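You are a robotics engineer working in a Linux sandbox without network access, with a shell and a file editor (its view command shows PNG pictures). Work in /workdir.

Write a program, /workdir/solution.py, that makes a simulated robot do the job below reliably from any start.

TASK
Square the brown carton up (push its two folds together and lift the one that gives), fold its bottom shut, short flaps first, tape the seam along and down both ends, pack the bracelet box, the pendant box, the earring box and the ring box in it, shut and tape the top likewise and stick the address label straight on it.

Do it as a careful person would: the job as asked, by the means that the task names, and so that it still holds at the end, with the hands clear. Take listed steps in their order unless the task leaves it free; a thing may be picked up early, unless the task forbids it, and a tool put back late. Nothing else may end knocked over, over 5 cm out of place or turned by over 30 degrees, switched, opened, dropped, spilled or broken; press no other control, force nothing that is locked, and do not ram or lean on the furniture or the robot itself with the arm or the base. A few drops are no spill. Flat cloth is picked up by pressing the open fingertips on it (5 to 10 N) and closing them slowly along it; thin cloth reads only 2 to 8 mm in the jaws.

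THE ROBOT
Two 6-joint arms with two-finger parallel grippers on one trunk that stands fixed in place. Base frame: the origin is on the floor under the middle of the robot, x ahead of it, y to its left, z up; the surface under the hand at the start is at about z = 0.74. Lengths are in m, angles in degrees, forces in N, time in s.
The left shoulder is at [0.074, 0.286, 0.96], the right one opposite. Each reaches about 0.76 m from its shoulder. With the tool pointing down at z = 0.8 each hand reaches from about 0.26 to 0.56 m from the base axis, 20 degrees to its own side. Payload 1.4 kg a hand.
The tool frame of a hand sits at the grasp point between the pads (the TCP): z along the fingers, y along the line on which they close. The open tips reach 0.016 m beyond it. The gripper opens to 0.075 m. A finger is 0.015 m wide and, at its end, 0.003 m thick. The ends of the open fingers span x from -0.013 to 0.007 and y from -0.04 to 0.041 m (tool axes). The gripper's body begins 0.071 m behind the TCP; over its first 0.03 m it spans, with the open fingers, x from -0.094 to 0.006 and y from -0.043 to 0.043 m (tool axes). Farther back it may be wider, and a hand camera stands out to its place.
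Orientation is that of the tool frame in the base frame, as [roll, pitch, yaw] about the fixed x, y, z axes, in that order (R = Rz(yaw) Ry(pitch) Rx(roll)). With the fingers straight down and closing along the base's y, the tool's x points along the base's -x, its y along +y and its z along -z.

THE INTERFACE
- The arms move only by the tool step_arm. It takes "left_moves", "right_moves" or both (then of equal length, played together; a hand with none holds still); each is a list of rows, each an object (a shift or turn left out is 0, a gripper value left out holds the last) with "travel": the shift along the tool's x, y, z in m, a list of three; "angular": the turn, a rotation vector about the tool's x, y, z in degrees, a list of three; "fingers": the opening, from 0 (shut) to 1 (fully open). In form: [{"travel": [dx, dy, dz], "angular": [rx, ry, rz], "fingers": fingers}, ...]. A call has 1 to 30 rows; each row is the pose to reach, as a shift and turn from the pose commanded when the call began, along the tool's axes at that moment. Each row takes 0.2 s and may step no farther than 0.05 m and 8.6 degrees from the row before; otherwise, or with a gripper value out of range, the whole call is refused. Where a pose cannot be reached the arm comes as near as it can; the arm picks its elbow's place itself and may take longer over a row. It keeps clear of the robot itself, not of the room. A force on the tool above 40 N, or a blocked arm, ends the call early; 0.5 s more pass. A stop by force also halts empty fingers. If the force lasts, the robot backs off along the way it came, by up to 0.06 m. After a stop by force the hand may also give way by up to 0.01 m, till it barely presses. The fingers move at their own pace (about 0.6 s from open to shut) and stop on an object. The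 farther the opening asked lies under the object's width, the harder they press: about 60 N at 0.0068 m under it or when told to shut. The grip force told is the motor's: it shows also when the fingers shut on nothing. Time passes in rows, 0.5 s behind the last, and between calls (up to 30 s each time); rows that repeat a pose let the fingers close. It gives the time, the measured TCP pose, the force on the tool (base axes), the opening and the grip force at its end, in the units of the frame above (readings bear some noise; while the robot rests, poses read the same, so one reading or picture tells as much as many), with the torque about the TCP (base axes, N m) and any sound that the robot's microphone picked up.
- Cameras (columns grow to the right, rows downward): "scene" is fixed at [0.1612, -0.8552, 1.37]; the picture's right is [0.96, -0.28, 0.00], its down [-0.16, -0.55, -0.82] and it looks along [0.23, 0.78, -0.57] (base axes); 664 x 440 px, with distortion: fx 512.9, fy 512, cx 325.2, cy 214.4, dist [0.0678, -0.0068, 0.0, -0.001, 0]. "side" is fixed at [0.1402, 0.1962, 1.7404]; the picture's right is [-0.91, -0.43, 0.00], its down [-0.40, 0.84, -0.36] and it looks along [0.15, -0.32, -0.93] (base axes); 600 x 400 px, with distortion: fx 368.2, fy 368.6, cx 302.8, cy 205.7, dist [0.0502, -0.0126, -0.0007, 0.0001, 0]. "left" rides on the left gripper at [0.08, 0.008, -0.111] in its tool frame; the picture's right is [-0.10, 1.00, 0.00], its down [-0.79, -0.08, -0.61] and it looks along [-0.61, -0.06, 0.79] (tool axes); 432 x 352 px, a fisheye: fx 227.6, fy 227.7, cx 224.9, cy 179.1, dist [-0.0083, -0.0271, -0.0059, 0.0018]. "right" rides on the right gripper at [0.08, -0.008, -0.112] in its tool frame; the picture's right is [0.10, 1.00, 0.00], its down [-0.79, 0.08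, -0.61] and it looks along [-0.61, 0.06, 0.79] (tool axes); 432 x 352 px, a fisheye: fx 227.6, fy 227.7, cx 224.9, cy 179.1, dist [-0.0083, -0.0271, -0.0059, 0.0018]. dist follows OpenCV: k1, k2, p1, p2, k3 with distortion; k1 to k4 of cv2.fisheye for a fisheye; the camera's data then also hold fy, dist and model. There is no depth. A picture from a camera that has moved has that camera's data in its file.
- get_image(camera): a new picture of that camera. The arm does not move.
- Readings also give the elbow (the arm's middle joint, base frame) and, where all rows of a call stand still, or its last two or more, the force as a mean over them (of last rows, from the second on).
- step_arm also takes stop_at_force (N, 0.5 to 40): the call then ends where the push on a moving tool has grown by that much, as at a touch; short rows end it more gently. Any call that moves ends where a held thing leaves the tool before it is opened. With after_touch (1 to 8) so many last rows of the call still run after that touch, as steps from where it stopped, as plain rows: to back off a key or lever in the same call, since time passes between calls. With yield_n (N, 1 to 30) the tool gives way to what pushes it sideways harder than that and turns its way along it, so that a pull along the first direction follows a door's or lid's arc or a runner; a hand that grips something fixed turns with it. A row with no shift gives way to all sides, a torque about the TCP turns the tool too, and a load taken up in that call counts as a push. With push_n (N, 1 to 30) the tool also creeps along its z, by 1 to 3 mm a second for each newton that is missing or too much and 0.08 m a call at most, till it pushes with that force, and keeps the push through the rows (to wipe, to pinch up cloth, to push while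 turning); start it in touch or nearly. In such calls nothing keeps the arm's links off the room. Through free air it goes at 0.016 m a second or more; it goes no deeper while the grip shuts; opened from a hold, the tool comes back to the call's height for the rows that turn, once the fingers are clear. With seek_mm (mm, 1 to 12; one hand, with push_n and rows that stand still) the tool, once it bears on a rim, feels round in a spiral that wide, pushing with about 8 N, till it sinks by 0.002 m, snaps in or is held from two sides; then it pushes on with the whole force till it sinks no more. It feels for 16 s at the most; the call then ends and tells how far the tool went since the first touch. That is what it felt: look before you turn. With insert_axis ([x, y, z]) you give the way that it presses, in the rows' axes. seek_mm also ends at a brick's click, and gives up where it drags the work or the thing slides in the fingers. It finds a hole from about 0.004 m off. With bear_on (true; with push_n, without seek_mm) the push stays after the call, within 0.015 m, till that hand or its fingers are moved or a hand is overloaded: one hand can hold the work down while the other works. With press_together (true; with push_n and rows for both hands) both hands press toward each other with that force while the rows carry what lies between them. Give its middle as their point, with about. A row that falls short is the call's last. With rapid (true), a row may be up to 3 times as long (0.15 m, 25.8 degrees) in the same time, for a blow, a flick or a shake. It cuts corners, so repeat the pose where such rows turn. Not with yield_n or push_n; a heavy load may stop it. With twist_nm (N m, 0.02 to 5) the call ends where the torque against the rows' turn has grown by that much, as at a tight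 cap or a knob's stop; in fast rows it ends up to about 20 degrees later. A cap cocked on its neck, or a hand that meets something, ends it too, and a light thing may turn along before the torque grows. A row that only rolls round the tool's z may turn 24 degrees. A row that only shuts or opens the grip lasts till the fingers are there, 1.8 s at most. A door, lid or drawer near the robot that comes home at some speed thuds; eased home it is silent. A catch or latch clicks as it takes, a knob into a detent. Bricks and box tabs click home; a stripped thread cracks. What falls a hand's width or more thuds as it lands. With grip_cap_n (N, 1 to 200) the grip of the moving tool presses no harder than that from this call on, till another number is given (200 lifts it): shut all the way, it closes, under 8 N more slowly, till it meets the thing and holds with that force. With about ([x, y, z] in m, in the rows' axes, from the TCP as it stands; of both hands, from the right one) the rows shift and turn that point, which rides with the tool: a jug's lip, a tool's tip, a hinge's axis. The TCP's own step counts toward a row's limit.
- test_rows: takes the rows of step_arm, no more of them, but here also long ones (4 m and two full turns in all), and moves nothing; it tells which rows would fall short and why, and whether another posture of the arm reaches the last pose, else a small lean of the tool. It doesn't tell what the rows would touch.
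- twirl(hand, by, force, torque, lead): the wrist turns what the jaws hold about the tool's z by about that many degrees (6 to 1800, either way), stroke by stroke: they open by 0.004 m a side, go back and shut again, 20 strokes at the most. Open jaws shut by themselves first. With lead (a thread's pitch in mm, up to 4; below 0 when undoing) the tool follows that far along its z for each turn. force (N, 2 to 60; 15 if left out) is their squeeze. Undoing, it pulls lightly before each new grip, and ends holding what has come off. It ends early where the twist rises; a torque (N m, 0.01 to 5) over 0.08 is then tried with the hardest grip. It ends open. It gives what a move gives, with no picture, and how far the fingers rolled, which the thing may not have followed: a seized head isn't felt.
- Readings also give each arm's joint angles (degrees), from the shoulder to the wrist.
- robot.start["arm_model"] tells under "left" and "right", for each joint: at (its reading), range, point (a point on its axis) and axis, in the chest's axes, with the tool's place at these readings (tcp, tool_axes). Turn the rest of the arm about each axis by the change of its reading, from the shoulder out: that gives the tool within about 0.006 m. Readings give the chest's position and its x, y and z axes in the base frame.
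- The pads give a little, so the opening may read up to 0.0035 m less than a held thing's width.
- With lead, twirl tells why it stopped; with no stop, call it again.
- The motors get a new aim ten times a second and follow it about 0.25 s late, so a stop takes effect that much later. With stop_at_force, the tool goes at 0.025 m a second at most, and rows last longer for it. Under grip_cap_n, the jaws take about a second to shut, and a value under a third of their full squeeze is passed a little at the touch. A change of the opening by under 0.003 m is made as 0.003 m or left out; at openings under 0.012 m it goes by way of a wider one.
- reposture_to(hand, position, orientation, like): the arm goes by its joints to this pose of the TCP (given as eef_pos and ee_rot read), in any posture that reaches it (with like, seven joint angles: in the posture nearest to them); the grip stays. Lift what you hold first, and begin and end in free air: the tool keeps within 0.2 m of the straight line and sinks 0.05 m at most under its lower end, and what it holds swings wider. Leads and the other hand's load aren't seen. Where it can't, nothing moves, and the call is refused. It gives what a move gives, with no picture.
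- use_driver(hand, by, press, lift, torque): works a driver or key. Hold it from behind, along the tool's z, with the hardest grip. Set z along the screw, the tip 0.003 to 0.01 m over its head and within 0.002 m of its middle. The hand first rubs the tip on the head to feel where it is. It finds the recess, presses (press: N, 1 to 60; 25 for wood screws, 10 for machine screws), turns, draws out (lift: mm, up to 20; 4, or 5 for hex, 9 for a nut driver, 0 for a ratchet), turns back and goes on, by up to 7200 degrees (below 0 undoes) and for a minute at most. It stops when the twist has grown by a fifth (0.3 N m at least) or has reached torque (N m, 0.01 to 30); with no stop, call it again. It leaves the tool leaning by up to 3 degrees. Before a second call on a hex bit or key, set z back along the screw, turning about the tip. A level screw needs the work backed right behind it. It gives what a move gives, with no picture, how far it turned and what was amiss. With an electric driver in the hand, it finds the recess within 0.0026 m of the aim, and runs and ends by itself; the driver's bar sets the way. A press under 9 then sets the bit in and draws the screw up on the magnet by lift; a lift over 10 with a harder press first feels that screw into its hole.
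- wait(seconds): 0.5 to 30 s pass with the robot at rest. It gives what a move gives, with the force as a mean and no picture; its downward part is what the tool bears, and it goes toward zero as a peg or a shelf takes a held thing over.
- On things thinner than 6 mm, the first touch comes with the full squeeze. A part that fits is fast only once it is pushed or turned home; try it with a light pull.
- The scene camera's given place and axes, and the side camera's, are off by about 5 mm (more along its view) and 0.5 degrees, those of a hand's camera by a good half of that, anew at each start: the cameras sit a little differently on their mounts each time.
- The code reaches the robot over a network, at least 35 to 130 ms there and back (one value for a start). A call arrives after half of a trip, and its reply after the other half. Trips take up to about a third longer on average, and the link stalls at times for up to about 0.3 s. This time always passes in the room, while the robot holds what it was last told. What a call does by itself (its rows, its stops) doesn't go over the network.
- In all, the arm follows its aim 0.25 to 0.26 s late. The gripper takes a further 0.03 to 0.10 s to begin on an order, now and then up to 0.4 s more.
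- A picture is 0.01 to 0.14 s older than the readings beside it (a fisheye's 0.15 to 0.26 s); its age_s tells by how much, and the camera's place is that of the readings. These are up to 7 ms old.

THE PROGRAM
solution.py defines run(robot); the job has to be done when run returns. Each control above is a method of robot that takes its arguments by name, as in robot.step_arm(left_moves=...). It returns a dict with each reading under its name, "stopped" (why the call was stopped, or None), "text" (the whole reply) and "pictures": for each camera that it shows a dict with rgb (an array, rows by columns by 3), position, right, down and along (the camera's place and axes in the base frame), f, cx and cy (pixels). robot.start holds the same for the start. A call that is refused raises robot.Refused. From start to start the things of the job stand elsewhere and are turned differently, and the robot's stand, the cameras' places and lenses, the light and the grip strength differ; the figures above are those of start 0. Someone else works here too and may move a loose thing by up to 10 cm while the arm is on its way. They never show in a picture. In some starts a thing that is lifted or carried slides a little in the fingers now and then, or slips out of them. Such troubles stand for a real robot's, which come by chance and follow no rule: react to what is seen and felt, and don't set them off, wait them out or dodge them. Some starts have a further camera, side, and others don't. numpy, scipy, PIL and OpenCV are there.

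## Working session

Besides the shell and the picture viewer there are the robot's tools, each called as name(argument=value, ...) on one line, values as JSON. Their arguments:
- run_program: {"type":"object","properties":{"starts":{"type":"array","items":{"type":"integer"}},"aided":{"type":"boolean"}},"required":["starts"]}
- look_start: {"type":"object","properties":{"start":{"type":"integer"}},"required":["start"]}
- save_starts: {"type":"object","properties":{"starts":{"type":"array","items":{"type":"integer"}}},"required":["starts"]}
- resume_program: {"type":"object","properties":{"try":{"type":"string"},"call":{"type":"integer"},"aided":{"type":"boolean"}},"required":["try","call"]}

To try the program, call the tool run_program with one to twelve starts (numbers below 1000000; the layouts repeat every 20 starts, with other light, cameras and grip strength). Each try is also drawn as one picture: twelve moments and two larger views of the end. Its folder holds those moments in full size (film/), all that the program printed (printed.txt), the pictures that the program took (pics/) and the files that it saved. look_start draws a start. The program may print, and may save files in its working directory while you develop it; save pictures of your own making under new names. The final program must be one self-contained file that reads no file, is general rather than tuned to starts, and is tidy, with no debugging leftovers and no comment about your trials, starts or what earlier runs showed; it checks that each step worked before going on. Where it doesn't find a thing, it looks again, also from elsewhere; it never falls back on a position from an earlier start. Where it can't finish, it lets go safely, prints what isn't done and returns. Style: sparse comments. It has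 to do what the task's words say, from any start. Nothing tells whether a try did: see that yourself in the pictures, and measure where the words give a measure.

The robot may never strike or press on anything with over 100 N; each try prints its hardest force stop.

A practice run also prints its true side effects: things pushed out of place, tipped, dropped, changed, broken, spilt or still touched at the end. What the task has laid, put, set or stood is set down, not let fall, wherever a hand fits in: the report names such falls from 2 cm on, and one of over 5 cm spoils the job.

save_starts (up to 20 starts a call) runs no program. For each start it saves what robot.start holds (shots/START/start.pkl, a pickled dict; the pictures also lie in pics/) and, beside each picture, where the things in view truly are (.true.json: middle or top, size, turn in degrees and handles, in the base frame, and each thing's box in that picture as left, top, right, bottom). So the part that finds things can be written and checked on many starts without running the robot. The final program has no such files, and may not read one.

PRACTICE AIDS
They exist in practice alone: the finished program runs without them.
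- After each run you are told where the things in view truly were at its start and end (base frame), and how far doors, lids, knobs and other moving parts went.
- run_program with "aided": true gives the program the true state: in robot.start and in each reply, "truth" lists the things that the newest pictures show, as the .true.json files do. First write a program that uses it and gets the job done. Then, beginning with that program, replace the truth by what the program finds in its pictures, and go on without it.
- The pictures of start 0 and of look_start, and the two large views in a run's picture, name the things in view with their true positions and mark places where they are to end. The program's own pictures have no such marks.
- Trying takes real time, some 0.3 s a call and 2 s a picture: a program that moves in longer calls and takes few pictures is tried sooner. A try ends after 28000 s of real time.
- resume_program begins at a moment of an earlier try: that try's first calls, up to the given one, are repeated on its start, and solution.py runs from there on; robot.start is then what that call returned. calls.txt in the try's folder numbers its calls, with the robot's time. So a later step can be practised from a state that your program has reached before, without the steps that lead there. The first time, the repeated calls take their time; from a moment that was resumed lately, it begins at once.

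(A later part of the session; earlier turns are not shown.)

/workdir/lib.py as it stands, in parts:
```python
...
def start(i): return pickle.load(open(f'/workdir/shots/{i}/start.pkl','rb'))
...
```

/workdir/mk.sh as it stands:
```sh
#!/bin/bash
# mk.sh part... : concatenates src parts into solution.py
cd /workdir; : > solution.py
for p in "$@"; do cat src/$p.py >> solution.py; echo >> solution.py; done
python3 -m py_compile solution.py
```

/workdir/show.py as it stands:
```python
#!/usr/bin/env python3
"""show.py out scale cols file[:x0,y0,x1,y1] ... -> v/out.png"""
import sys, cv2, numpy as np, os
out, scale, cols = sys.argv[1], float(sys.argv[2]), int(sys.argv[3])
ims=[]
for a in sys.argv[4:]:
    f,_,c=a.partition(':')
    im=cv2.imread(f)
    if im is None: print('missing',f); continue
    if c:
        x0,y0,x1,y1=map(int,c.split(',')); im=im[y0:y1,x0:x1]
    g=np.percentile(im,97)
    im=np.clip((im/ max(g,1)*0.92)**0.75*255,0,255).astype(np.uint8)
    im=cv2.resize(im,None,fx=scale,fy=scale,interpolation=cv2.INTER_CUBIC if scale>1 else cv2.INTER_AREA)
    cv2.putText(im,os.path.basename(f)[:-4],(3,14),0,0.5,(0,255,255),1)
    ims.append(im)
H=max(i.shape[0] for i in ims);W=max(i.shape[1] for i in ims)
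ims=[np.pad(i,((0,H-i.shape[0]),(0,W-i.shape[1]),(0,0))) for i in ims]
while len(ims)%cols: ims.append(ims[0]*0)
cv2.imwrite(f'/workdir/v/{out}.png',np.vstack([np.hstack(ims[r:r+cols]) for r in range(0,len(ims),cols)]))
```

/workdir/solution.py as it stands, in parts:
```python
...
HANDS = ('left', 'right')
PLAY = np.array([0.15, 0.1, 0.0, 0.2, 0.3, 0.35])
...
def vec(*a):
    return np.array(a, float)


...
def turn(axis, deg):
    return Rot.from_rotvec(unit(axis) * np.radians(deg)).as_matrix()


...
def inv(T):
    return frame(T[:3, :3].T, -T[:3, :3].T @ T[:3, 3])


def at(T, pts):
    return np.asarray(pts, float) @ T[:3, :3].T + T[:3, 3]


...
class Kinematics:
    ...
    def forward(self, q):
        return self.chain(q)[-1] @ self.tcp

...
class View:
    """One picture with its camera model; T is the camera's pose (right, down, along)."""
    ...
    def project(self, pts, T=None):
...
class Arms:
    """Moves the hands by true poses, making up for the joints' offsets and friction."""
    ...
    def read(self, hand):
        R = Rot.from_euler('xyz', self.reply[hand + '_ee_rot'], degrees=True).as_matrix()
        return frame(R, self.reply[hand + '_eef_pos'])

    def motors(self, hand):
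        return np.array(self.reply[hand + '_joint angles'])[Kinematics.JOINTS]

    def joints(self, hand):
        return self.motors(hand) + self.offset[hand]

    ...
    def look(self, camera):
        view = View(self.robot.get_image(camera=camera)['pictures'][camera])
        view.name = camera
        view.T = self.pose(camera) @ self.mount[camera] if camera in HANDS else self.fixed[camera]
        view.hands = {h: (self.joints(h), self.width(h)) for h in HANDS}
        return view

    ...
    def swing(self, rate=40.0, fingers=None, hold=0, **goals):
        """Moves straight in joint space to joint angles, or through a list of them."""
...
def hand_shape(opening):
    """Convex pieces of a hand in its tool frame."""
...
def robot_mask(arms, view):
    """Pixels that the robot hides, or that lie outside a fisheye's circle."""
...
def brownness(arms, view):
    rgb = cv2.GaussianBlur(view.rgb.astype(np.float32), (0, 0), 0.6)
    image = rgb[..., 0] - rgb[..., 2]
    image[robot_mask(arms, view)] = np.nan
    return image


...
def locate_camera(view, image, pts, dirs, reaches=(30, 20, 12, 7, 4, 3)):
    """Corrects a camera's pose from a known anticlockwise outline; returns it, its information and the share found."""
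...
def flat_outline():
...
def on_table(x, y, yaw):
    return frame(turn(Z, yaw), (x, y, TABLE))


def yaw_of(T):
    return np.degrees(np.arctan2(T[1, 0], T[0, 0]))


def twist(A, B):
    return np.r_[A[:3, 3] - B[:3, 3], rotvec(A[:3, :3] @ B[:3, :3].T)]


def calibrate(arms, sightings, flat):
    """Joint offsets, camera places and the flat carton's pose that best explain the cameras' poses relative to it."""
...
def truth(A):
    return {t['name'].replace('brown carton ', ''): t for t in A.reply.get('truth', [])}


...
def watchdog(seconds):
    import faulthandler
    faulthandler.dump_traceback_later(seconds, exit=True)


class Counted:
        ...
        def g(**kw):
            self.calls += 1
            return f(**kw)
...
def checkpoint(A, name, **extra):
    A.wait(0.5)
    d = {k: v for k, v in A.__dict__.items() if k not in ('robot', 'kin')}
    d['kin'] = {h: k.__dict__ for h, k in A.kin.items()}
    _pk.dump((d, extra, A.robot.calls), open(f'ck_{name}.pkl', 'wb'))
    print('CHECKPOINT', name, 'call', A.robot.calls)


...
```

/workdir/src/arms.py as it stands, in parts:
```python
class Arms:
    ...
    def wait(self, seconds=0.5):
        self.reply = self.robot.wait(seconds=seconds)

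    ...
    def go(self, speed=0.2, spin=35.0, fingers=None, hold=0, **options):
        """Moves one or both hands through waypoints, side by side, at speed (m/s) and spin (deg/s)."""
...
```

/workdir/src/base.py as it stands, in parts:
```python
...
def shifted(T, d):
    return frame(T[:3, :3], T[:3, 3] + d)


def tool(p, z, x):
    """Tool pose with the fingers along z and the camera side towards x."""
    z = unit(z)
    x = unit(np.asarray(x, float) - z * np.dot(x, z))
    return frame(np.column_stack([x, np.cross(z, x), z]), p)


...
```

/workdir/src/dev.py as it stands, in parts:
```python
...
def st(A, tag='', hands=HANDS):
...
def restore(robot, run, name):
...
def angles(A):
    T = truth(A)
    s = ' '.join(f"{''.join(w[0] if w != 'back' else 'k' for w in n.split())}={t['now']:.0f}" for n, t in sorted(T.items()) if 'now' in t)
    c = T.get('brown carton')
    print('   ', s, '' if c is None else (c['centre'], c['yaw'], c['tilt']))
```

```bash
cd /workdir; cat > src/survey.py <<'EOF'
PARK = {'left': vec(-15, 5, 100, 72, 90, 0), 'right': vec(-15, 5, 100, 72, 90, 0)}
HAND_POINTS = np.vstack(hand_shape(0.075))


def survey_postures(arms, hand, flat, count=7):
    """Varied postures, high above the table, from which the hand's camera sees the flat carton."""
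    kin, side = arms.kin[hand], 1 if hand == 'left' else -1
    view = View(arms.robot.start['pictures'][hand])
    view.name, view.hands, view.T = hand, {hand: (None, 0.075)}, arms.mount[hand]
    hidden = robot_mask(arms, view)
    rim = at(flat, flat_outline()[0][::6])
    bearing = rim.mean(0) - kin.points[0]
    bearing = -side * np.degrees(np.arctan2(bearing[1], bearing[0]))
    rng, good = np.random.default_rng(0), []
    for _ in range(2500):
        q = rng.uniform((bearing - 35, -5, 50, 15, 50, -85), (bearing + 15, 55, 120, 82, 130, 85))
        T = kin.forward(q)
        pts = at(T, HAND_POINTS)
        if not 0.875 < pts[:, 2].min() < 0.97 or pts[:, 0].min() < 0.17 or pts[:, 0].max() > flat[0, 3] + 0.17:
            continue
        u, v = view.project(rim, T @ arms.mount[hand]).astype(int).T
        inside = (u > 15) & (u < hidden.shape[1] - 15) & (v > 15) & (v < hidden.shape[0] - 15)
        seen = np.sum(~hidden[v[inside], u[inside]]) / len(rim)
        good.append((seen - 0.5 * np.linalg.norm(at(T, arms.mount[hand][:3, 3]) - rim.mean(0)), q))
    pool = np.array([q for _, q in sorted(good, key=lambda g: -g[0])[:max(count, len(good) // 5)]])
    chosen = [pool[0]]
    for _ in range(count - 1):
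        gap = np.min([np.linalg.norm((pool - q) / vec(15, 20, 25, 20, 20, 50), axis=1) for q in chosen], axis=0)
        chosen.append(pool[gap.argmax()])
    return sorted(chosen, key=lambda q: q[5])


def survey(arms, flat):
    pts, dirs = flat_outline()
    sightings = []

    def sight(view):
        T, information, share = locate_camera(view, brownness(arms, view), at(flat, pts), dirs @ flat[:3, :3].T)
        q = arms.motors(view.name) - PLAY * arms.heading[view.name] if view.name in HANDS else None
        print(view.name, round(share, 2), np.round(twist(T, view.T) * vec(1e3, 1e3, 1e3, 1, 1, 1), 1))
        if share > 0.4:
            sightings.append((view.name, q, inv(flat) @ T, information))

    arms.swing(**PARK, fingers=0.075)
    for camera in arms.fixed:
        sight(arms.look(camera))
    for hand in HANDS:
        lags = []
        for q in survey_postures(arms, hand, flat):
            arms.swing(**{hand: q}, hold=1)
            sight(arms.look(hand))
            lags.append((q - arms.joints(hand)) * arms.heading[hand] + arms.lag[hand])
            print('   lag', np.round(lags[-1], 1), arms.heading[hand])
        arms.lag[hand] = np.median(lags, axis=0)
        arms.swing(**{hand: PARK[hand]})
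    flat, misfit = calibrate(arms, sightings, flat)
    print('misfit', np.round(misfit, 1), '\noffset', arms.offset, '\nflat', flat[:3, 3], yaw_of(flat))
    return flat

EOF
cat > src/x.py <<'EOF'
def flat_truth(A):
    T=truth(A); c=vec(*T['inside']['top']); yaw=T['inside']['yaw']
    c=c+turn(Z,yaw)@Y*0.042
    return on_table(c[0],c[1],yaw)

def run(robot):
    watchdog(400)
    A=Arms(Counted(robot))
    F0=flat_truth(A); print('true',F0[:3,3],yaw_of(F0))
    F=survey(A,F0)
    checkpoint(A,'cal',F=F)
EOF
./mk.sh base arms vision survey dev x
timeout 100 python3 -c "
exec(open('solution.py').read())
import pickle,time
for sn in (0,1,14):
    class R: start=pickle.load(open(f'shots/{sn}/start.pkl','rb'))
    A=Arms(R); F={0:on_table(.32,-.175,-82),1:on_table(.479,-.097,-118),14:on_table(.332,-.198,-88)}[sn]
    for h in HANDS:
        t=time.time(); P=[PARK[h]]+survey_postures(A,h,F)+[PARK[h]]
        print(sn,h,round(time.time()-t,1),'minz',min(at(A.kin[h].forward(a+(b-a)*s),HAND_POINTS)[:,2].min() for a,b in zip(P,P[1:]) for s in np.linspace(0,1,10)).round(3), A.kin[h].forward(PARK[h])[:3,3])
        if sn==0: print(np.round(P[1:-1]))
"
```

```text
0 left 0.2 minz 0.884 [0.3149 0.3683 0.9753]
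[[ 34.  34.  76.  75.  59. -81.]
 [ 63.  42.  62.  54. 105. -48.]
 [ 36.  24.  93.  35.  59. -42.]
 [ 50.   5. 113.  25.  99.   3.]
 [ 29.  26.  76.  74.  77.  28.]
 [ 37.  15. 102.  55.  52.  80.]
 [ 53.  35.  71.  70.  84.  85.]]
0 right 0.2 minz 0.885 [ 0.3148 -0.3683  0.9752]
[[ 15.  17. 105.  56. 126. -61.]
 [-19.  -3. 118.  52.  88. -55.]
 [ 26.   8. 120.  76.  94. -46.]
 [ -3.  11.  99.  77.  56.  14.]
 [ -2.  12. 105.  79.  96.  19.]
 [ 23.  11. 110.  53.  65.  63.]
 [-15.  15. 102.  55.  52.  80.]]
1 left 0.2 minz 0.883 [0.315  0.3683 0.9753]
1 right 0.2 minz 0.875 [ 0.3151 -0.3683  0.9754]
14 left 0.2 minz 0.884 [0.3147 0.3684 0.9753]
14 right 0.2 minz 0.883 [ 0.3148 -0.3682  0.9754]
```

run_program(starts=[8,7,16], aided=true)

```text
start 8: the program ran to its end; ended at 54 s after 34 calls; force stops 0; side effects: none; picture: runs/005_start8/film.png
truly, at the start (base frame, m): brown carton middle [0.415, -0.17, 0.742], turned -90.0 degrees; bracelet box middle [0.6, -0.24, 0.753], turned -88.0 degrees; brown carton inside top [0.373, -0.17, 0.813], turned -90.0 degrees; pendant box middle [0.588, -0.088, 0.755], turned -180.0 degrees; earring box middle [0.335, 0.187, 0.754], turned 80.0 degrees; ring box middle [0.381, 0.097, 0.759], turned 13.0 degrees; address label middle [0.548, 0.035, 0.815], turned -90.0 degrees; care box middle [0.425, 0.405, 0.755], turned -90.0 degrees; brown carton left bottom flap middle [0.335, -0.14, 0.748], turned to 0.0 degrees (shut 90.0, open 0.0); brown carton front bottom flap middle [0.331, -0.17, 0.742], turned to 0.0 degrees (shut 90.0, open 0.0); brown carton left wall middle [0.415, -0.14, 0.748], turned to 2.0 degrees (shut 90.0, open 0.0); brown carton back bottom flap middle [0.331, -0.31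, 0.751], turned to 0.0 degrees (shut 90.0, open 0.0); brown carton right bottom flap middle [0.335, -0.34, 0.744], turned to -0.0 degrees (shut 90.0, open 0.0); brown carton back wall middle [0.415, -0.31, 0.751], turned to 178.0 degrees (shut 90.0, open 0.0); brown carton left top flap middle [0.495, -0.14, 0.748], turned to 0.0 degrees (shut 90.0, open 0.0); brown carton right wall middle [0.415, -0.34, 0.744], turned to 2.0 degrees (shut 90.0, open 0.0)
truly, at the end (base frame, m): brown carton middle [0.415, -0.17, 0.742], turned -90.0 degrees; bracelet box middle [0.6, -0.24, 0.753], turned -88.0 degrees; brown carton inside top [0.373, -0.17, 0.813], turned -90.0 degrees; pendant box middle [0.588, -0.088, 0.755], turned -180.0 degrees; earring box middle [0.335, 0.187, 0.754], turned 80.0 degrees; ring box middle [0.381, 0.097, 0.759], turned 13.0 degrees; address label middle [0.548, 0.035, 0.815], turned -90.0 degrees; brown carton back bottom flap middle [0.331, -0.31, 0.751], turned to 0.0 degrees (shut 90.0, open 0.0); brown carton right bottom flap middle [0.335, -0.34, 0.744], turned to -0.0 degrees (shut 90.0, open 0.0); care box middle [0.425, 0.405, 0.755], turned -90.0 degrees; brown carton back wall middle [0.415, -0.31, 0.751], turned to 178.0 degrees (shut 90.0, open 0.0); brown carton right wall middle [0.415, -0.34, 0.744], turned to 2.0 degrees (shut 90.0, open 0.0); brown carton right top flap middle [0.495, -0.34, 0.744], turned to -0.0 degrees (shut 90.0, open 0.0); brown carton back top flap middle [0.499, -0.31, 0.751], turned to 0.0 degrees (shut 90.0, open 0.0); red tape gun middle [0.449, -0.523, 0.769], turned 5.0 degrees; brown carton front bottom flap middle [0.331, -0.17, 0.742], turned to 0.0 degrees (shut 90.0, open 0.0)
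truly, parts that move: brown carton left bottom flap turns from 90 (shut) to 0 (open) degrees: 0 at the start, 0 to 0 on the way, 0 at the end; brown carton front bottom flap turns from 90 (shut) to 0 (open) degrees: 0 at the start, 0 to 0 on the way, 0 at the end; brown carton left wall turns from 90 (shut) to 0 (open) degrees: 2 at the start, 2 to 2 on the way, 2 at the end; brown carton back bottom flap turns from 90 (shut) to 0 (open) degrees: 0 at the start, 0 to 0 on the way, 0 at the end; brown carton right bottom flap turns from 90 (shut) to 0 (open) degrees: -0 at the start, -0 to -0 on the way, -0 at the end; brown carton back wall turns from 90 (shut) to 0 (open) degrees: 178 at the start, 178 to 178 on the way, 178 at the end; brown carton left top flap turns from 90 (shut) to 0 (open) degrees: 0 at the start, 0 to 0 on the way, 0 at the end; brown carton right wall turns from 90 (shut) to 0 (open) degrees: 2 at the start, 2 to 2 on the way, 2 at the end
true [ 0.415 -0.17   0.74 ] -89.99999999999999
scene 0.55 [-22.7   8.5 -16.   -0.7  -0.7  -0.1]
side 1.0 [ 5.9 -7.9 14.6  0.3  0.7  0.1]
left 0.66 [11.4  9.4 12.5  1.7  4.6 -1.3]
   lag [0.1 1.1 1.3 0.8 0.9 0.8] [ 1.  1. -1.  1. -1. -1.]
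left 0.87 [ 8.9 10.5  4.9  2.9  3.8 -1.2]
   lag [0.5 0.7 1.1 1.3 0.9 0.4] [ 1. -1.  1. -1.  1.  1.]
left 0.7 [19.7  8.7 -5.8  4.9  4.1 -2.3]
   lag [0.1 1.  1.1 1.2 1.1 0.2] [ 1.  1. -1. -1.  1.  1.]
left 0.75 [ 3.3 14.4  5.1  3.8  3.1 -1.9]
   lag [0.  1.4 1.2 0.8 0.8 0.6] [-1.  1. -1.  1. -1.  1.]
left 0.95 [10.6 11.5  9.8  1.   3.7 -1.4]
   lag [0.4 1.5 1.2 0.8 1.  0.4] [-1. -1.  1. -1. -1.  1.]
left 0.98 [11.2 13.8  6.8  3.7  3.5 -1.8]
   lag [0.  1.4 1.4 1.  1.  0.7] [ 1.  1. -1.  1.  1.  1.]
left 0.84 [25.9  2.2 16.5  1.6  5.  -0.5]
   lag [0.3 1.  0.8 0.9 1.2 0.1] [-1.  1. -1.  1. -1.  1.]
right 0.69 [-0.4 -8.6 -0.7 -0.1 -2.1  2.6]
   lag [0.3 1.3 1.4 0.8 0.7 0.8] [-1.  1. -1.  1. -1. -1.]
right 0.8 [  0.7 -12.3   8.8   0.2   0.5   2.6]
   lag [0.1 1.  0.8 0.8 1.5 0.8] [ 1. -1.  1. -1.  1.  1.]
right 0.7 [-4.9 -5.8  4.6  0.5 -0.9  3.2]
   lag [0.1 1.3 1.5 1.  0.3 0.8] [-1.  1. -1.  1. -1.  1.]
right 0.93 [-8.4 -9.8  2.3 -0.4 -1.7  2.4]
   lag [0.4 0.7 1.2 1.3 0.2 1.2] [ 1. -1.  1. -1. -1.  1.]
right 0.7 [-7.9 -0.3 11.2 -0.5 -1.1  3. ]
   lag [0.3 0.7 0.9 0.6 0.4 1.2] [ 1.  1. -1.  1.  1.  1.]
right 0.8 [-5.2  3.6  8.8 -0.1 -0.   2.9]
   lag [0.4 1.2 0.7 0.8 0.6 0.5] [-1. -1.  1. -1.  1.  1.]
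right 0.63 [-1.6 -7.9  4.7  1.  -1.3  2.6]
   lag [-0.   0.6  0.7  0.6  0.9  1. ] [-1.  1. -1.  1. -1.  1.]
misfit [0.5 0.6 0.9 0.6 0.8 0.9 0.3 0.5 0.8 1.1 0.6 0.8 0.8 0.8 0.6 0.8] 
offset {'left': array([-1.7053,  0.6693, -0.9547,  5.4454, -0.7575, -2.0881]), 'right': array([ 0.9293, -0.6686,  0.0728,  0.3898,  0.1247, -2.8455])} 
flat [ 0.4105 -0.1648  0.74  ] -89.01107915488679
CHECKPOINT cal call 34

start 7: the program ran to its end; ended at 58 s after 34 calls; force stops 0; side effects: none; picture: runs/005_start7/film.png
truly, at the start (base frame, m): brown carton middle [0.339, -0.139, 0.742], turned -98.0 degrees; bracelet box middle [0.544, -0.09, 0.753], turned -156.0 degrees; brown carton inside top [0.298, -0.133, 0.813], turned -98.0 degrees; pendant box middle [0.288, 0.217, 0.755], turned -174.0 degrees; earring box middle [0.422, 0.039, 0.754], turned -173.0 degrees; ring box middle [0.311, 0.108, 0.759], turned -140.0 degrees; address label middle [0.501, 0.055, 0.815], turned -90.0 degrees; brown carton left bottom flap middle [0.264, -0.098, 0.748], turned to 0.0 degrees (shut 90.0, open 0.0); brown carton left wall middle [0.344, -0.109, 0.748], turned to 2.0 degrees (shut 90.0, open 0.0); brown carton front bottom flap middle [0.256, -0.128, 0.742], turned to 0.0 degrees (shut 90.0, open 0.0); label feeder middle [0.534, 0.054, 0.777], turned -90.0 degrees; brown carton left top flap middle [0.423, -0.121, 0.748], turned to 0.0 degrees (shut 90.0, open 0.0); brown carton back wall middle [0.32, -0.278, 0.751], turned to 178.0 degrees (shut 90.0, open 0.0); brown carton back bottom flap middle [0.237, -0.266, 0.751], turned to 0.0 degrees (shut 90.0, open 0.0); brown carton front top flap middle [0.422, -0.151, 0.742], turned to 0.0 degrees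 (shut 90.0, open 0.0); brown carton right bottom flap middle [0.237, -0.296, 0.744], turned to -0.0 degrees (shut 90.0, open 0.0)
truly, at the end (base frame, m): bracelet box middle [0.544, -0.09, 0.753], turned -156.0 degrees; brown carton inside top [0.298, -0.133, 0.813], turned -98.0 degrees; pendant box middle [0.288, 0.217, 0.755], turned -174.0 degrees; earring box middle [0.422, 0.039, 0.754], turned -173.0 degrees; ring box middle [0.311, 0.108, 0.759], turned -140.0 degrees; address label middle [0.501, 0.055, 0.815], turned -90.0 degrees; brown carton right wall middle [0.316, -0.308, 0.744], turned to 2.0 degrees (shut 90.0, open 0.0); brown carton back wall middle [0.32, -0.278, 0.751], turned to 178.0 degrees (shut 90.0, open 0.0); care box middle [0.375, 0.455, 0.755], turned -90.0 degrees; brown carton right top flap middle [0.395, -0.319, 0.744], turned to -0.0 degrees (shut 90.0, open 0.0); red tape gun middle [0.405, -0.458, 0.769], turned 3.0 degrees; brown carton back top flap middle [0.403, -0.289, 0.751], turned to 0.0 degrees (shut 90.0, open 0.0); brown carton right bottom flap middle [0.237, -0.296, 0.744], turned to -0.0 degrees (shut 90.0, open 0.0); brown carton back bottom flap middle [0.237, -0.266, 0.751], turned to 0.0 degrees (shut 90.0, open 0.0); brown carton front top flap middle [0.422, -0.151, 0.742], turned to 0.0 degrees (shut 90.0, open 0.0); brown carton front bottom flap middle [0.256, -0.128, 0.742], turned to 0.0 degrees (shut 90.0, open 0.0)
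truly, parts that move: brown carton left bottom flap turns from 90 (shut) to 0 (open) degrees: 0 at the start, 0 to 0 on the way, 0 at the end; brown carton left wall turns from 90 (shut) to 0 (open) degrees: 2 at the start, 2 to 2 on the way, 2 at the end; brown carton front bottom flap turns from 90 (shut) to 0 (open) degrees: 0 at the start, 0 to 0 on the way, 0 at the end; brown carton left top flap turns from 90 (shut) to 0 (open) degrees: 0 at the start, 0 to 0 on the way, 0 at the end; brown carton back wall turns from 90 (shut) to 0 (open) degrees: 178 at the start, 178 to 178 on the way, 178 at the end; brown carton back bottom flap turns from 90 (shut) to 0 (open) degrees: 0 at the start, 0 to 0 on the way, 0 at the end; brown carton front top flap turns from 90 (shut) to 0 (open) degrees: 0 at the start, 0 to 0 on the way, 0 at the end; brown carton right bottom flap turns from 90 (shut) to 0 (open) degrees: -0 at the start, -0 to -0 on the way, -0 at the end
true [ 0.3396 -0.1388  0.74  ] -98.00000000000001
scene 0.56 [   5.4 -253.2 -160.8   20.1   -1.     1.6]
side 0.89 [ 19.1 -61.7  12.    2.2   1.2   0.2]
left 0.66 [-11.   -4.3  13.8   1.3  -2.5   0.5]
   lag [-0.2  1.6  1.9  0.1  0.5  0.8] [ 1.  1. -1. -1. -1. -1.]
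left 0.8 [-4.7  3.6 10.2  0.6 -0.3  1. ]
   lag [0.2 1.6 1.  0.7 0.7 0.8] [-1. -1.  1. -1. -1.  1.]
left 0.66 [-18.3  -6.8  -1.6  -0.5  -2.8   0.8]
   lag [-0.2  1.3  0.6  0.4  0.9  0.4] [ 1. -1.  1. -1.  1.  1.]
left 0.78 [-4.5 -7.7  6.5  0.9 -0.4  1.2]
   lag [-0.   1.5  1.8  1.1  0.3  0.8] [-1.  1. -1.  1. -1.  1.]
left 0.83 [-0.5  2.8 -1.6  0.1 -0.6  0.9]
   lag [0.1 1.2 0.5 0.1 0.9 0.8] [-1. -1.  1. -1. -1.  1.]
left 0.83 [ 1.6 -3.   9.1  1.2  0.7  1.3]
   lag [0.2 1.2 0.5 0.6 0.6 0.3] [ 1. -1.  1. -1.  1.  1.]
left 0.7 [-2.4 -4.6  3.5  1.4 -0.8  0.9]
   lag [0.2 1.6 2.  1.2 0.8 0.3] [-1.  1. -1.  1. -1.  1.]
right 0.68 [  1.5 -16.9   2.5   3.3   0.6   0.1]
   lag [0.2 1.1 1.  0.6 0.5 0.6] [ 1. -1.  1. -1.  1. -1.]
right 0.82 [  3.4 -15.6  -4.3   4.3   0.1  -0.1]
   lag [0.2 1.3 1.3 0.2 0.6 0.4] [-1.      1.     -1.     -0.7933 -1.      1.    ]
right 0.68 [-2.3 -8.2  4.3  3.6  0.8 -1.1]
   lag [0.1 0.7 0.7 0.5 0.9 0.8] [ 1.      0.9885  1.     -1.      1.      1.    ]
right 0.72 [ -5.  -14.7   8.8   3.8  -2.1  -0.4]
   lag [-0.   0.7  0.6  0.6  1.   0.6] [-1. -1.  1.  1. -1.  1.]
right 0.74 [ -2.  -12.9  17.1   3.3   0.6   0.4]
   lag [-0.6  1.2  1.2  0.5  0.7  0.4] [ 1.  1. -1.  1.  1.  1.]
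right 0.74 [ -5.1 -14.3  16.9   3.2   0.5   0.5]
   lag [-0.2  1.1  1.2  1.5  1.   0.8] [ 1. -1.  1. -1. -1.  1.]
right 0.79 [-10.8 -34.2  16.    5.   -3.3  -1. ]
   lag [-0.   0.9  0.8  0.7  1.   0.2] [-1.  1. -1.  1. -1.  1.]
misfit [8.  0.5 0.9 0.9 0.9 0.7 0.6 0.8 0.4 1.2 0.8 0.8 0.6 0.5 0.9 1.5] 
offset {'left': array([-0.2054, -0.0055,  0.2082, -0.0072,  0.8815,  0.3486]), 'right': array([-0.9208, -0.6885, -0.6072,  0.2923, -3.1089, -0.9894])} 
flat [ 0.3432 -0.1313  0.74  ] -98.0898905203785
CHECKPOINT cal call 34

start 16: the program ran to its end; ended at 52 s after 34 calls; force stops 0; side effects: none; picture: runs/005_start16/film.png
truly, at the start (base frame, m): brown carton middle [0.365, -0.17, 0.742], turned -90.0 degrees; bracelet box middle [0.563, -0.256, 0.753], turned 39.0 degrees; brown carton inside top [0.323, -0.17, 0.813], turned -90.0 degrees; pendant box middle [0.255, 0.058, 0.755], turned 97.0 degrees; earring box middle [0.403, 0.016, 0.754], turned 21.0 degrees; ring box middle [0.326, 0.179, 0.759], turned -25.0 degrees; address label middle [0.498, 0.035, 0.815], turned -90.0 degrees; brown carton back wall middle [0.365, -0.31, 0.751], turned to 178.0 degrees (shut 90.0, open 0.0); brown carton right wall middle [0.365, -0.34, 0.744], turned to 2.0 degrees (shut 90.0, open 0.0); brown carton back top flap middle [0.449, -0.31, 0.751], turned to 0.0 degrees (shut 90.0, open 0.0); brown carton back bottom flap middle [0.281, -0.31, 0.751], turned to 0.0 degrees (shut 90.0, open 0.0); brown carton right top flap middle [0.445, -0.34, 0.744], turned to -0.0 degrees (shut 90.0, open 0.0); brown carton right bottom flap middle [0.285, -0.34, 0.744], turned to -0.0 degrees (shut 90.0, open 0.0); brown carton left wall middle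 [0.365, -0.14, 0.748], turned to 2.0 degrees (shut 90.0, open 0.0); brown carton front top flap middle [0.449, -0.17, 0.742], turned to 0.0 degrees (shut 90.0, open 0.0); brown carton front bottom flap middle [0.281, -0.17, 0.742], turned to 0.0 degrees (shut 90.0, open 0.0)
truly, at the end (base frame, m): bracelet box middle [0.563, -0.256, 0.753], turned 39.0 degrees; brown carton inside top [0.323, -0.17, 0.813], turned -90.0 degrees; pendant box middle [0.255, 0.058, 0.755], turned 97.0 degrees; earring box middle [0.403, 0.016, 0.754], turned 21.0 degrees; ring box middle [0.326, 0.179, 0.759], turned -25.0 degrees; address label middle [0.498, 0.035, 0.815], turned -90.0 degrees; care box middle [0.375, 0.405, 0.755], turned -90.0 degrees; brown carton right bottom flap middle [0.285, -0.34, 0.744], turned to -0.0 degrees (shut 90.0, open 0.0); brown carton back bottom flap middle [0.281, -0.31, 0.751], turned to 0.0 degrees (shut 90.0, open 0.0); brown carton back wall middle [0.365, -0.31, 0.751], turned to 178.0 degrees (shut 90.0, open 0.0); brown carton right wall middle [0.365, -0.34, 0.744], turned to 2.0 degrees (shut 90.0, open 0.0); brown carton right top flap middle [0.445, -0.34, 0.744], turned to -0.0 degrees (shut 90.0, open 0.0); brown carton back top flap middle [0.449, -0.31, 0.751], turned to 0.0 degrees (shut 90.0, open 0.0); red tape gun middle [0.399, -0.523, 0.769], turned 5.0 degrees; brown carton front bottom flap middle [0.281, -0.17, 0.742], turned to 0.0 degrees (shut 90.0, open 0.0); brown carton left bottom flap middle [0.285, -0.14, 0.748], turned to 0.0 degrees (shut 90.0, open 0.0)
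truly, parts that move: brown carton back wall turns from 90 (shut) to 0 (open) degrees: 178 at the start, 178 to 178 on the way, 178 at the end; brown carton right wall turns from 90 (shut) to 0 (open) degrees: 2 at the start, 2 to 2 on the way, 2 at the end; brown carton back top flap turns from 90 (shut) to 0 (open) degrees: 0 at the start, 0 to 0 on the way, 0 at the end; brown carton back bottom flap turns from 90 (shut) to 0 (open) degrees: 0 at the start, 0 to 0 on the way, 0 at the end; brown carton right top flap turns from 90 (shut) to 0 (open) degrees: -0 at the start, -0 to -0 on the way, -0 at the end; brown carton right bottom flap turns from 90 (shut) to 0 (open) degrees: -0 at the start, -0 to -0 on the way, -0 at the end; brown carton left wall turns from 90 (shut) to 0 (open) degrees: 2 at the start, 2 to 2 on the way, 2 at the end; brown carton front top flap turns from 90 (shut) to 0 (open) degrees: 0 at the start, 0 to 0 on the way, 0 at the end
true [ 0.365 -0.17   0.74 ] -89.99999999999999
scene 0.83 [  1.9  -6.  -11.5   0.3  -0.4  -0.1]
side 0.69 [  1.9 -34.7   2.5   2.1  -0.1  -0. ]
left 0.76 [  0.1 -16.    8.5   1.2  -2.5  -0.6]
   lag [0.3 1.1 1.7 0.2 0.8 0.7] [ 1.  1. -1.  1. -1. -1.]
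left 0.86 [-18.  -13.9   8.9  -1.1  -3.    0.1]
   lag [0.1 1.  1.1 0.9 1.2 0.5] [ 1. -1.  1. -1.  1.  1.]
left 0.51 [ 91.4 -73.5  19.1  12.    8.9  -9.6]
   lag [0.2 1.4 0.8 0.8 1.2 0.5] [-1. -1.  1.  1. -1.  1.]
left 0.46 [-14.9 -83.4  63.8  16.3  -5.5   0.1]
   lag [0.4 0.9 1.  1.  1.  1. ] [ 1. -1.  1. -1.  1.  1.]
left 0.79 [ -6.1 -13.7  -2.4   0.3  -3.6  -0.7]
   lag [0.1 1.5 1.8 1.1 0.7 0.8] [-0.4182  1.     -1.      1.     -1.      1.    ]
left 0.91 [-9.9 -8.8 -2.7  0.9 -4.  -1.3]
   lag [0.  1.2 0.6 0.2 1.1 0.6] [-1. -1.  1.  1. -1.  1.]
left 0.91 [ -5.2 -11.6   3.3   0.6  -3.1   0.5]
   lag [0.  1.2 0.8 0.9 0.4 0.3] [ 1. -1.  1. -1.  1.  1.]
right 0.84 [10.4 -3.2 -3.5 -0.1  0.8  1.6]
   lag [0.3 0.9 0.6 0.9 0.5 0.7] [ 1.  1. -1. -1. -1. -1.]
right 0.75 [-0.1 -2.9 -0.1 -1.3 -0.8  1.7]
   lag [0.2 1.2 1.5 1.2 0.5 0.5] [-1. -1.  1. -1.  1.  1.]
right 0.73 [-0.3 -6.6  0.2  0.  -1.6  2.3]
   lag [-0.1  0.3  0.7  0.3  0.9  0.4] [ 1.  1. -1. -1.  1.  1.]
right 0.68 [-1.7 -8.9 -3.5  1.3 -2.5  2.6]
   lag [0.4 0.8 0.8 0.6 0.4 0.7] [-1.  1. -1.  1. -1.  1.]
right 0.78 [-5.5 -5.7 -6.1 -0.9 -1.8  2.5]
   lag [0.1 0.6 0.8 0.8 0.8 0.6] [-1.  1. -1.  1. -1.  1.]
right 0.73 [ -7.9 -10.6  -3.8  -0.8  -2.3   1.9]
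   lag [0.4 0.4 1.1 1.7 1.  1.3] [ 1. -1.  1. -1. -1.  1.]
right 0.77 [-4.5 -3.7 -0.7  0.  -2.8  1.9]
   lag [0.1 1.5 1.8 1.3 0.7 0.6] [ 1.  1. -1.  1.  1.  1.]
misfit [ 0.4  0.3  0.7  0.5 12.5 13.3  0.4  1.   1.1  1.   0.7  0.5  1.2  0.7  0.9  0.8] 
offset {'left': array([ 1.3791, -0.1852, -0.6291, -1.2761,  2.5779,  0.1951]), 'right': array([ 1.0159, -0.4494,  0.5492, -1.5524,  1.1575, -0.9941])} 
flat [ 0.3686 -0.1644  0.74  ] -90.1125727124222
CHECKPOINT cal call 34
```

```bash
cd /workdir; ls runs; cat runs/005_start8/printed.txt | cut -c1-150
```

```text
002_start0
003_start0
004_start13
004_start36
004_start8
005_start16
005_start7
005_start8
true [ 0.415 -0.17   0.74 ] -89.99999999999999
scene 0.55 [-22.7   8.5 -16.   -0.7  -0.7  -0.1]
side 1.0 [ 5.9 -7.9 14.6  0.3  0.7  0.1]
left 0.66 [11.4  9.4 12.5  1.7  4.6 -1.3]
   lag [0.1 1.1 1.3 0.8 0.9 0.8] [ 1.  1. -1.  1. -1. -1.]
left 0.87 [ 8.9 10.5  4.9  2.9  3.8 -1.2]
   lag [0.5 0.7 1.1 1.3 0.9 0.4] [ 1. -1.  1. -1.  1.  1.]
left 0.7 [19.7  8.7 -5.8  4.9  4.1 -2.3]
   lag [0.1 1.  1.1 1.2 1.1 0.2] [ 1.  1. -1. -1.  1.  1.]
left 0.75 [ 3.3 14.4  5.1  3.8  3.1 -1.9]
   lag [0.  1.4 1.2 0.8 0.8 0.6] [-1.  1. -1.  1. -1.  1.]
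left 0.95 [10.6 11.5  9.8  1.   3.7 -1.4]
   lag [0.4 1.5 1.2 0.8 1.  0.4] [-1. -1.  1. -1. -1.  1.]
left 0.98 [11.2 13.8  6.8  3.7  3.5 -1.8]
   lag [0.  1.4 1.4 1.  1.  0.7] [ 1.  1. -1.  1.  1.  1.]
left 0.84 [25.9  2.2 16.5  1.6  5.  -0.5]
   lag [0.3 1.  0.8 0.9 1.2 0.1] [-1.  1. -1.  1. -1.  1.]
right 0.69 [-0.4 -8.6 -0.7 -0.1 -2.1  2.6]
   lag [0.3 1.3 1.4 0.8 0.7 0.8] [-1.  1. -1.  1. -1. -1.]
right 0.8 [  0.7 -12.3   8.8   0.2   0.5   2.6]
   lag [0.1 1.  0.8 0.8 1.5 0.8] [ 1. -1.  1. -1.  1.  1.]
right 0.7 [-4.9 -5.8  4.6  0.5 -0.9  3.2]
   lag [0.1 1.3 1.5 1.  0.3 0.8] [-1.  1. -1.  1. -1.  1.]
right 0.93 [-8.4 -9.8  2.3 -0.4 -1.7  2.4]
   lag [0.4 0.7 1.2 1.3 0.2 1.2] [ 1. -1.  1. -1. -1.  1.]
right 0.7 [-7.9 -0.3 11.2 -0.5 -1.1  3. ]
   lag [0.3 0.7 0.9 0.6 0.4 1.2] [ 1.  1. -1.  1.  1.  1.]
right 0.8 [-5.2  3.6  8.8 -0.1 -0.   2.9]
   lag [0.4 1.2 0.7 0.8 0.6 0.5] [-1. -1.  1. -1.  1.  1.]
right 0.63 [-1.6 -7.9  4.7  1.  -1.3  2.6]
   lag [-0.   0.6  0.7  0.6  0.9  1. ] [-1.  1. -1.  1. -1.  1.]
misfit [0.5 0.6 0.9 0.6 0.8 0.9 0.3 0.5 0.8 1.1 0.6 0.8 0.8 0.8 0.6 0.8] 
offset {'left': array([-1.7053,  0.6693, -0.9547,  5.4454, -0.7575, -2.0881]), 'right': array([ 0.9293, -0.6686,  0.0728,  0.3898,  0.1247, -2.8455])}
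flat [ 0.4105 -0.1648  0.74  ] -89.01107915488679
CHECKPOINT cal call 34
```

```bash
cd /workdir
cat >> src/dev.py <<'EOF'


_LOG = open('log.txt', 'a', buffering=1) if '/runs/' in __import__('os').getcwd() else None
def print(*a, **k):
    __import__('builtins').print(*a, **k, file=_LOG)


def flat_truth(A):
    T=truth(A); c=vec(*T['inside']['top']); yaw=T['inside']['yaw']
    c=c+turn(Z,yaw)@Y*0.042
    return on_table(c[0],c[1],yaw)


def tip(F, p, z, x):
    T = F @ tool(p, z, x)
    return shifted(T, -0.016 * T[:3, 2])


def snap(A, *cams):
    for c in cams or ('scene', 'side'):
        A.look(c)
EOF
cat > src/x.py <<'EOF'
def run(robot):
    watchdog(400)
    A,e=restore(robot,'005_start8','cal'); F=e['F']
    s,c=np.sin(np.radians(22)),np.cos(np.radians(22))
    L=lambda a,z,b=0.0: tip(F,(a,b,z),(s,0,-c),-Y)
    R=lambda a,z,b=-0.015: tip(F,(a,b,z),(-s,0,-c),-Y)
    A.go(left=[L(-0.12,0.16),L(-0.115,0.03)],right=[R(0.255,0.16),R(0.255,0.03)],fingers=0,hold=1); st(A,'above')
    snap(A,'side','scene')
    A.go(left=L(-0.115,-0.003),right=R(0.255,-0.003),speed=0.04,hold=1); st(A,'down'); angles(A)
    A.go(left=L(-0.102,-0.002),right=R(0.243,-0.001),speed=0.02,hold=1); st(A,'touch'); angles(A)
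    snap(A,'right','left')
    A.go(right=R(0.230,0.002),speed=0.02,hold=1); st(A,'push'); angles(A)
    for th in (5,10,20,35,50,70,90):
        r=0.13
        A.go(right=R(0.1+r*np.cos(np.radians(th)),r*np.sin(np.radians(th))),speed=0.04,hold=1); st(A,f'th{th}'); angles(A)
        if th in (10,50,90): snap(A,'scene','right')
    checkpoint(A,'sq',F=F)
    A.go(right=R(0.17,0.13),left=L(-0.12,0.01),speed=0.04); st(A,'rel'); angles(A)
    A.wait(3); angles(A); snap(A)
EOF
./mk.sh base arms vision survey dev x
```

```text
(no output)
```

resume_program(try="005_start8", call=34, aided=true)

```text
start 8: the program ran to its end; ended at 84 s after 26 calls; force stops 0; side effects: parcel label is still touched; picture: runs/006_start8/film.png
truly, at the start (base frame, m): brown carton middle [0.415, -0.17, 0.742], turned -90.0 degrees; bracelet box middle [0.6, -0.24, 0.753], turned -88.0 degrees; brown carton inside top [0.373, -0.17, 0.813], turned -90.0 degrees; pendant box middle [0.588, -0.088, 0.755], turned -180.0 degrees; earring box middle [0.335, 0.187, 0.754], turned 80.0 degrees; ring box middle [0.381, 0.097, 0.759], turned 13.0 degrees; address label middle [0.548, 0.035, 0.815], turned -90.0 degrees; care box middle [0.425, 0.405, 0.755], turned -90.0 degrees; brown carton left bottom flap middle [0.335, -0.14, 0.748], turned to 0.0 degrees (shut 90.0, open 0.0); brown carton front bottom flap middle [0.331, -0.17, 0.742], turned to 0.0 degrees (shut 90.0, open 0.0); brown carton left wall middle [0.415, -0.14, 0.748], turned to 2.0 degrees (shut 90.0, open 0.0); brown carton back bottom flap middle [0.331, -0.31, 0.751], turned to 0.0 degrees (shut 90.0, open 0.0); brown carton right bottom flap middle [0.335, -0.34, 0.744], turned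 to -0.0 degrees (shut 90.0, open 0.0); brown carton back wall middle [0.415, -0.31, 0.751], turned to 178.0 degrees (shut 90.0, open 0.0); brown carton left top flap middle [0.495, -0.14, 0.748], turned to 0.0 degrees (shut 90.0, open 0.0); brown carton right wall middle [0.415, -0.34, 0.744], turned to 2.0 degrees (shut 90.0, open 0.0)
truly, at the end (base frame, m): brown carton middle [0.417, -0.155, 0.742], turned -92.0 degrees; bracelet box middle [0.6, -0.24, 0.753], turned -88.0 degrees; brown carton inside top [0.375, -0.153, 0.813], turned -92.0 degrees; pendant box middle [0.588, -0.088, 0.755], turned -180.0 degrees; earring box middle [0.335, 0.187, 0.754], turned 80.0 degrees; ring box middle [0.381, 0.097, 0.759], turned 13.0 degrees; address label middle [0.548, 0.035, 0.816], turned -90.0 degrees; brown carton left wall middle [0.418, -0.124, 0.748], turned to 2.0 degrees (shut 90.0, open 0.0); brown carton left top flap middle [0.498, -0.127, 0.748], turned to 0.0 degrees (shut 90.0, open 0.0); brown carton left bottom flap middle [0.338, -0.122, 0.748], turned to 0.0 degrees (shut 90.0, open 0.0); brown carton front top flap middle [0.501, -0.157, 0.742], turned to 0.0 degrees (shut 90.0, open 0.0); brown carton front bottom flap middle [0.334, -0.152, 0.742], turned to 0.0 degrees (shut 90.0, open 0.0); brown carton right wall middle [0.413, -0.325, 0.744], turned to 2.0 degrees (shut 90.0, open 0.0); brown carton back wall middle [0.413, -0.294, 0.751], turned to 178.0 degrees (shut 90.0, open 0.0); brown carton right bottom flap middle [0.333, -0.322, 0.744], turned to -0.0 degrees (shut 90.0, open 0.0); brown carton back bottom flap middle [0.33, -0.292, 0.751], turned to 0.0 degrees (shut 90.0, open 0.0)
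truly, parts that move: brown carton left bottom flap turns from 90 (shut) to 0 (open) degrees: 0 at the start, 0 to 0 on the way, 0 at the end; brown carton front bottom flap turns from 90 (shut) to 0 (open) degrees: 0 at the start, 0 to 0 on the way, 0 at the end; brown carton left wall turns from 90 (shut) to 0 (open) degrees: 2 at the start, 2 to 2 on the way, 2 at the end; brown carton back bottom flap turns from 90 (shut) to 0 (open) degrees: 0 at the start, 0 to 0 on the way, 0 at the end; brown carton right bottom flap turns from 90 (shut) to 0 (open) degrees: -0 at the start, -0 to -0 on the way, -0 at the end; brown carton back wall turns from 90 (shut) to 0 (open) degrees: 178 at the start, 178 to 178 on the way, 178 at the end; brown carton left top flap turns from 90 (shut) to 0 (open) degrees: 0 at the start, 0 to 0 on the way, 0 at the end; brown carton right wall turns from 90 (shut) to 0 (open) degrees: 2 at the start, 2 to 2 on the way, 2 at the end
```

```bash
cd /workdir; cat > last.sh <<'EOF'
#!/bin/bash
ls -dt /workdir/runs/*/ | head -1 | sed 's:/$::'
EOF
chmod +x last.sh; D=$(./last.sh); echo $D; cat $D/log.txt; ls $D/pics/*.png | xargs -n1 basename | tr '\n' ' '
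```

```text
/workdir/runs/006_start8
[58.1] above stop=None | l p[ 0.405 -0.039  0.779] lag[-3  5 -6] 1.4d F[2 0 2] w0.0 | r p[ 0.396 -0.425  0.782] lag[-4  1 -3] 1.1d F[1 0 1] w0.0
[60.2] down stop=None | l p[ 0.409 -0.043  0.77 ] lag[ 1  1 18] 0.4d F[ 0  2 11] w0.0 | r p[ 0.399 -0.421  0.763] lag[-1  5 11] 1.8d F[0 0 7] w0.0
    kbf=0 ktf=0 kw=178 ftf=0 lbf=0 ltf=0 lw=2 rbf=-0 ([0.415, -0.17, 0.742], -90.0, 0)
[61.8] touch stop=None | l p[ 0.417 -0.05   0.771] lag[ 9  7 18] 1.9d F[-10  12   8] w0.0 | r p[ 0.399 -0.417  0.76 ] lag[ 0 -3  6] 0.8d F[ 5 -7  2] w0.0
    kbf=0 ktf=0 kw=178 ftf=0 lbf=0 ltf=0 lw=2 rbf=-0 ([0.415, -0.17, 0.742], -90.0, 0)
[63.8] push stop=None | l p[ 0.417 -0.051  0.77 ] lag[ 9  6 17] 1.9d F[-11  12   8] w0.0 | r p[ 0.399 -0.413  0.76 ] lag[ -1 -12   3] 1.6d F[ 5 -8  1] w0.0
    kbf=0 kw=178 ftf=0 lbf=0 ltf=0 lw=2 rbf=-0 rw=2 ([0.415, -0.169, 0.742], -90.0, 0)
[65.1] th5 stop=None | l p[ 0.418 -0.051  0.77 ] lag[ 9  6 18] 1.9d F[-10  11   8] w0.0 | r p[ 0.398 -0.403  0.761] lag[-2 -2 -5] 0.5d F[ 7 -6 -4] w0.0
    kbf=0 kw=178 ftf=0 lbf=0 ltf=0 lw=2 rbf=-0 rw=2 ([0.417, -0.157, 0.742], -91.0, 0)
[66.3] th10 stop=None | l p[ 0.418 -0.05   0.77 ] lag[ 9  6 17] 1.9d F[-10  10   8] w0.0 | r p[ 0.394 -0.399  0.771] lag[-5  0 -6] 1.3d F[ 3 -4 -4] w0.0
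    kbf=0 kw=178 fbf=0 ftf=0 lbf=0 ltf=0 lw=2 rbf=-0 rw=2 ([0.417, -0.155, 0.742], -92.0, 0)
[68.0] th20 stop=None | l p[ 0.418 -0.05   0.77 ] lag[ 9  6 17] 1.9d F[-10  10   8] w0.0 | r p[ 0.393 -0.393  0.793] lag[-6  0 -7] 1.5d F[ 2 -3 -4] w0.0
    kbf=0 kw=178 fbf=0 ftf=0 lbf=0 ltf=0 lw=2 rbf=-0 rw=2 ([0.417, -0.155, 0.742], -92.0, 0)
[69.8] th35 stop=None | l p[ 0.418 -0.051  0.77 ] lag[ 9  6 17] 1.9d F[-10  10   7] w0.0 | r p[ 0.394 -0.377  0.823] lag[-5  0 -7] 1.4d F[ 4 -3 -3] w0.0
    kbf=0 kw=178 fbf=0 ftf=0 lbf=0 ltf=0 lw=2 rbf=-0 rw=2 ([0.417, -0.155, 0.742], -92.0, 0)
[71.7] th50 stop=None | l p[ 0.418 -0.05   0.77 ] lag[ 9  6 17] 2.0d F[-9 10  7] w0.0 | r p[ 0.397 -0.356  0.851] lag[-1 -1 -4] 0.4d F[ 8 -4 -1] w0.0
    kbf=0 kw=178 fbf=0 ftf=0 lbf=0 ltf=0 lw=2 rbf=-0 rw=2 ([0.417, -0.155, 0.742], -92.0, 0)
[74.0] th70 stop=None | l p[ 0.419 -0.051  0.77 ] lag[10  6 17] 2.0d F[-9 10  8] w0.0 | r p[ 0.397 -0.316  0.872] lag[-1  0 -5] 0.6d F[ 8 -4 -2] w0.0
    kbf=0 kw=178 fbf=0 ftf=0 lbf=0 ltf=0 lw=2 rbf=-0 rw=2 ([0.417, -0.155, 0.742], -92.0, 0)
[76.0] th90 stop=None | l p[ 0.418 -0.051  0.77 ] lag[ 9  5 17] 1.9d F[-8  8  7] w0.0 | r p[ 0.396 -0.272  0.881] lag[-2  0 -3] 0.8d F[ 8 -3  0] w0.0
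    kbf=0 kw=178 fbf=0 ftf=0 lbf=0 ltf=0 lw=2 rbf=-0 rw=2 ([0.417, -0.155, 0.742], -92.0, 0)
CHECKPOINT sq call 56
[80.0] rel stop=None | l p[ 0.414 -0.045  0.769] lag[ 5 -6  5] 2.3d F[10 -7  0] w0.0 | r p[ 0.399 -0.339  0.885] lag[1 2 0] 0.5d F[-9  5 -1] w0.0
    kbf=0 kw=178 fbf=0 ftf=0 lbf=0 ltf=0 lw=2 rbf=-0 rw=2 ([0.417, -0.155, 0.742], -92.0, 0)
    kbf=0 kw=178 fbf=0 ftf=0 lbf=0 ltf=0 lw=2 rbf=-0 rw=2 ([0.417, -0.155, 0.742], -92.0, 0)
046_side.png 047_scene.png 050_right.png 051_left.png 056_scene.png 057_right.png 062_scene.png 063_right.png 066_scene.png 067_right.png 072_scene.png 073_side.png 
```

```bash
cd /workdir; P=runs/006_start8/pics; ./show.py a 1.7 2 $P/047_scene.png:200,100,520,380 $P/046_side.png:120,90,440,370 $P/050_right.png:56,0,376,280 $P/051_left.png:56,0,376,280
```

```text
(no output)
```

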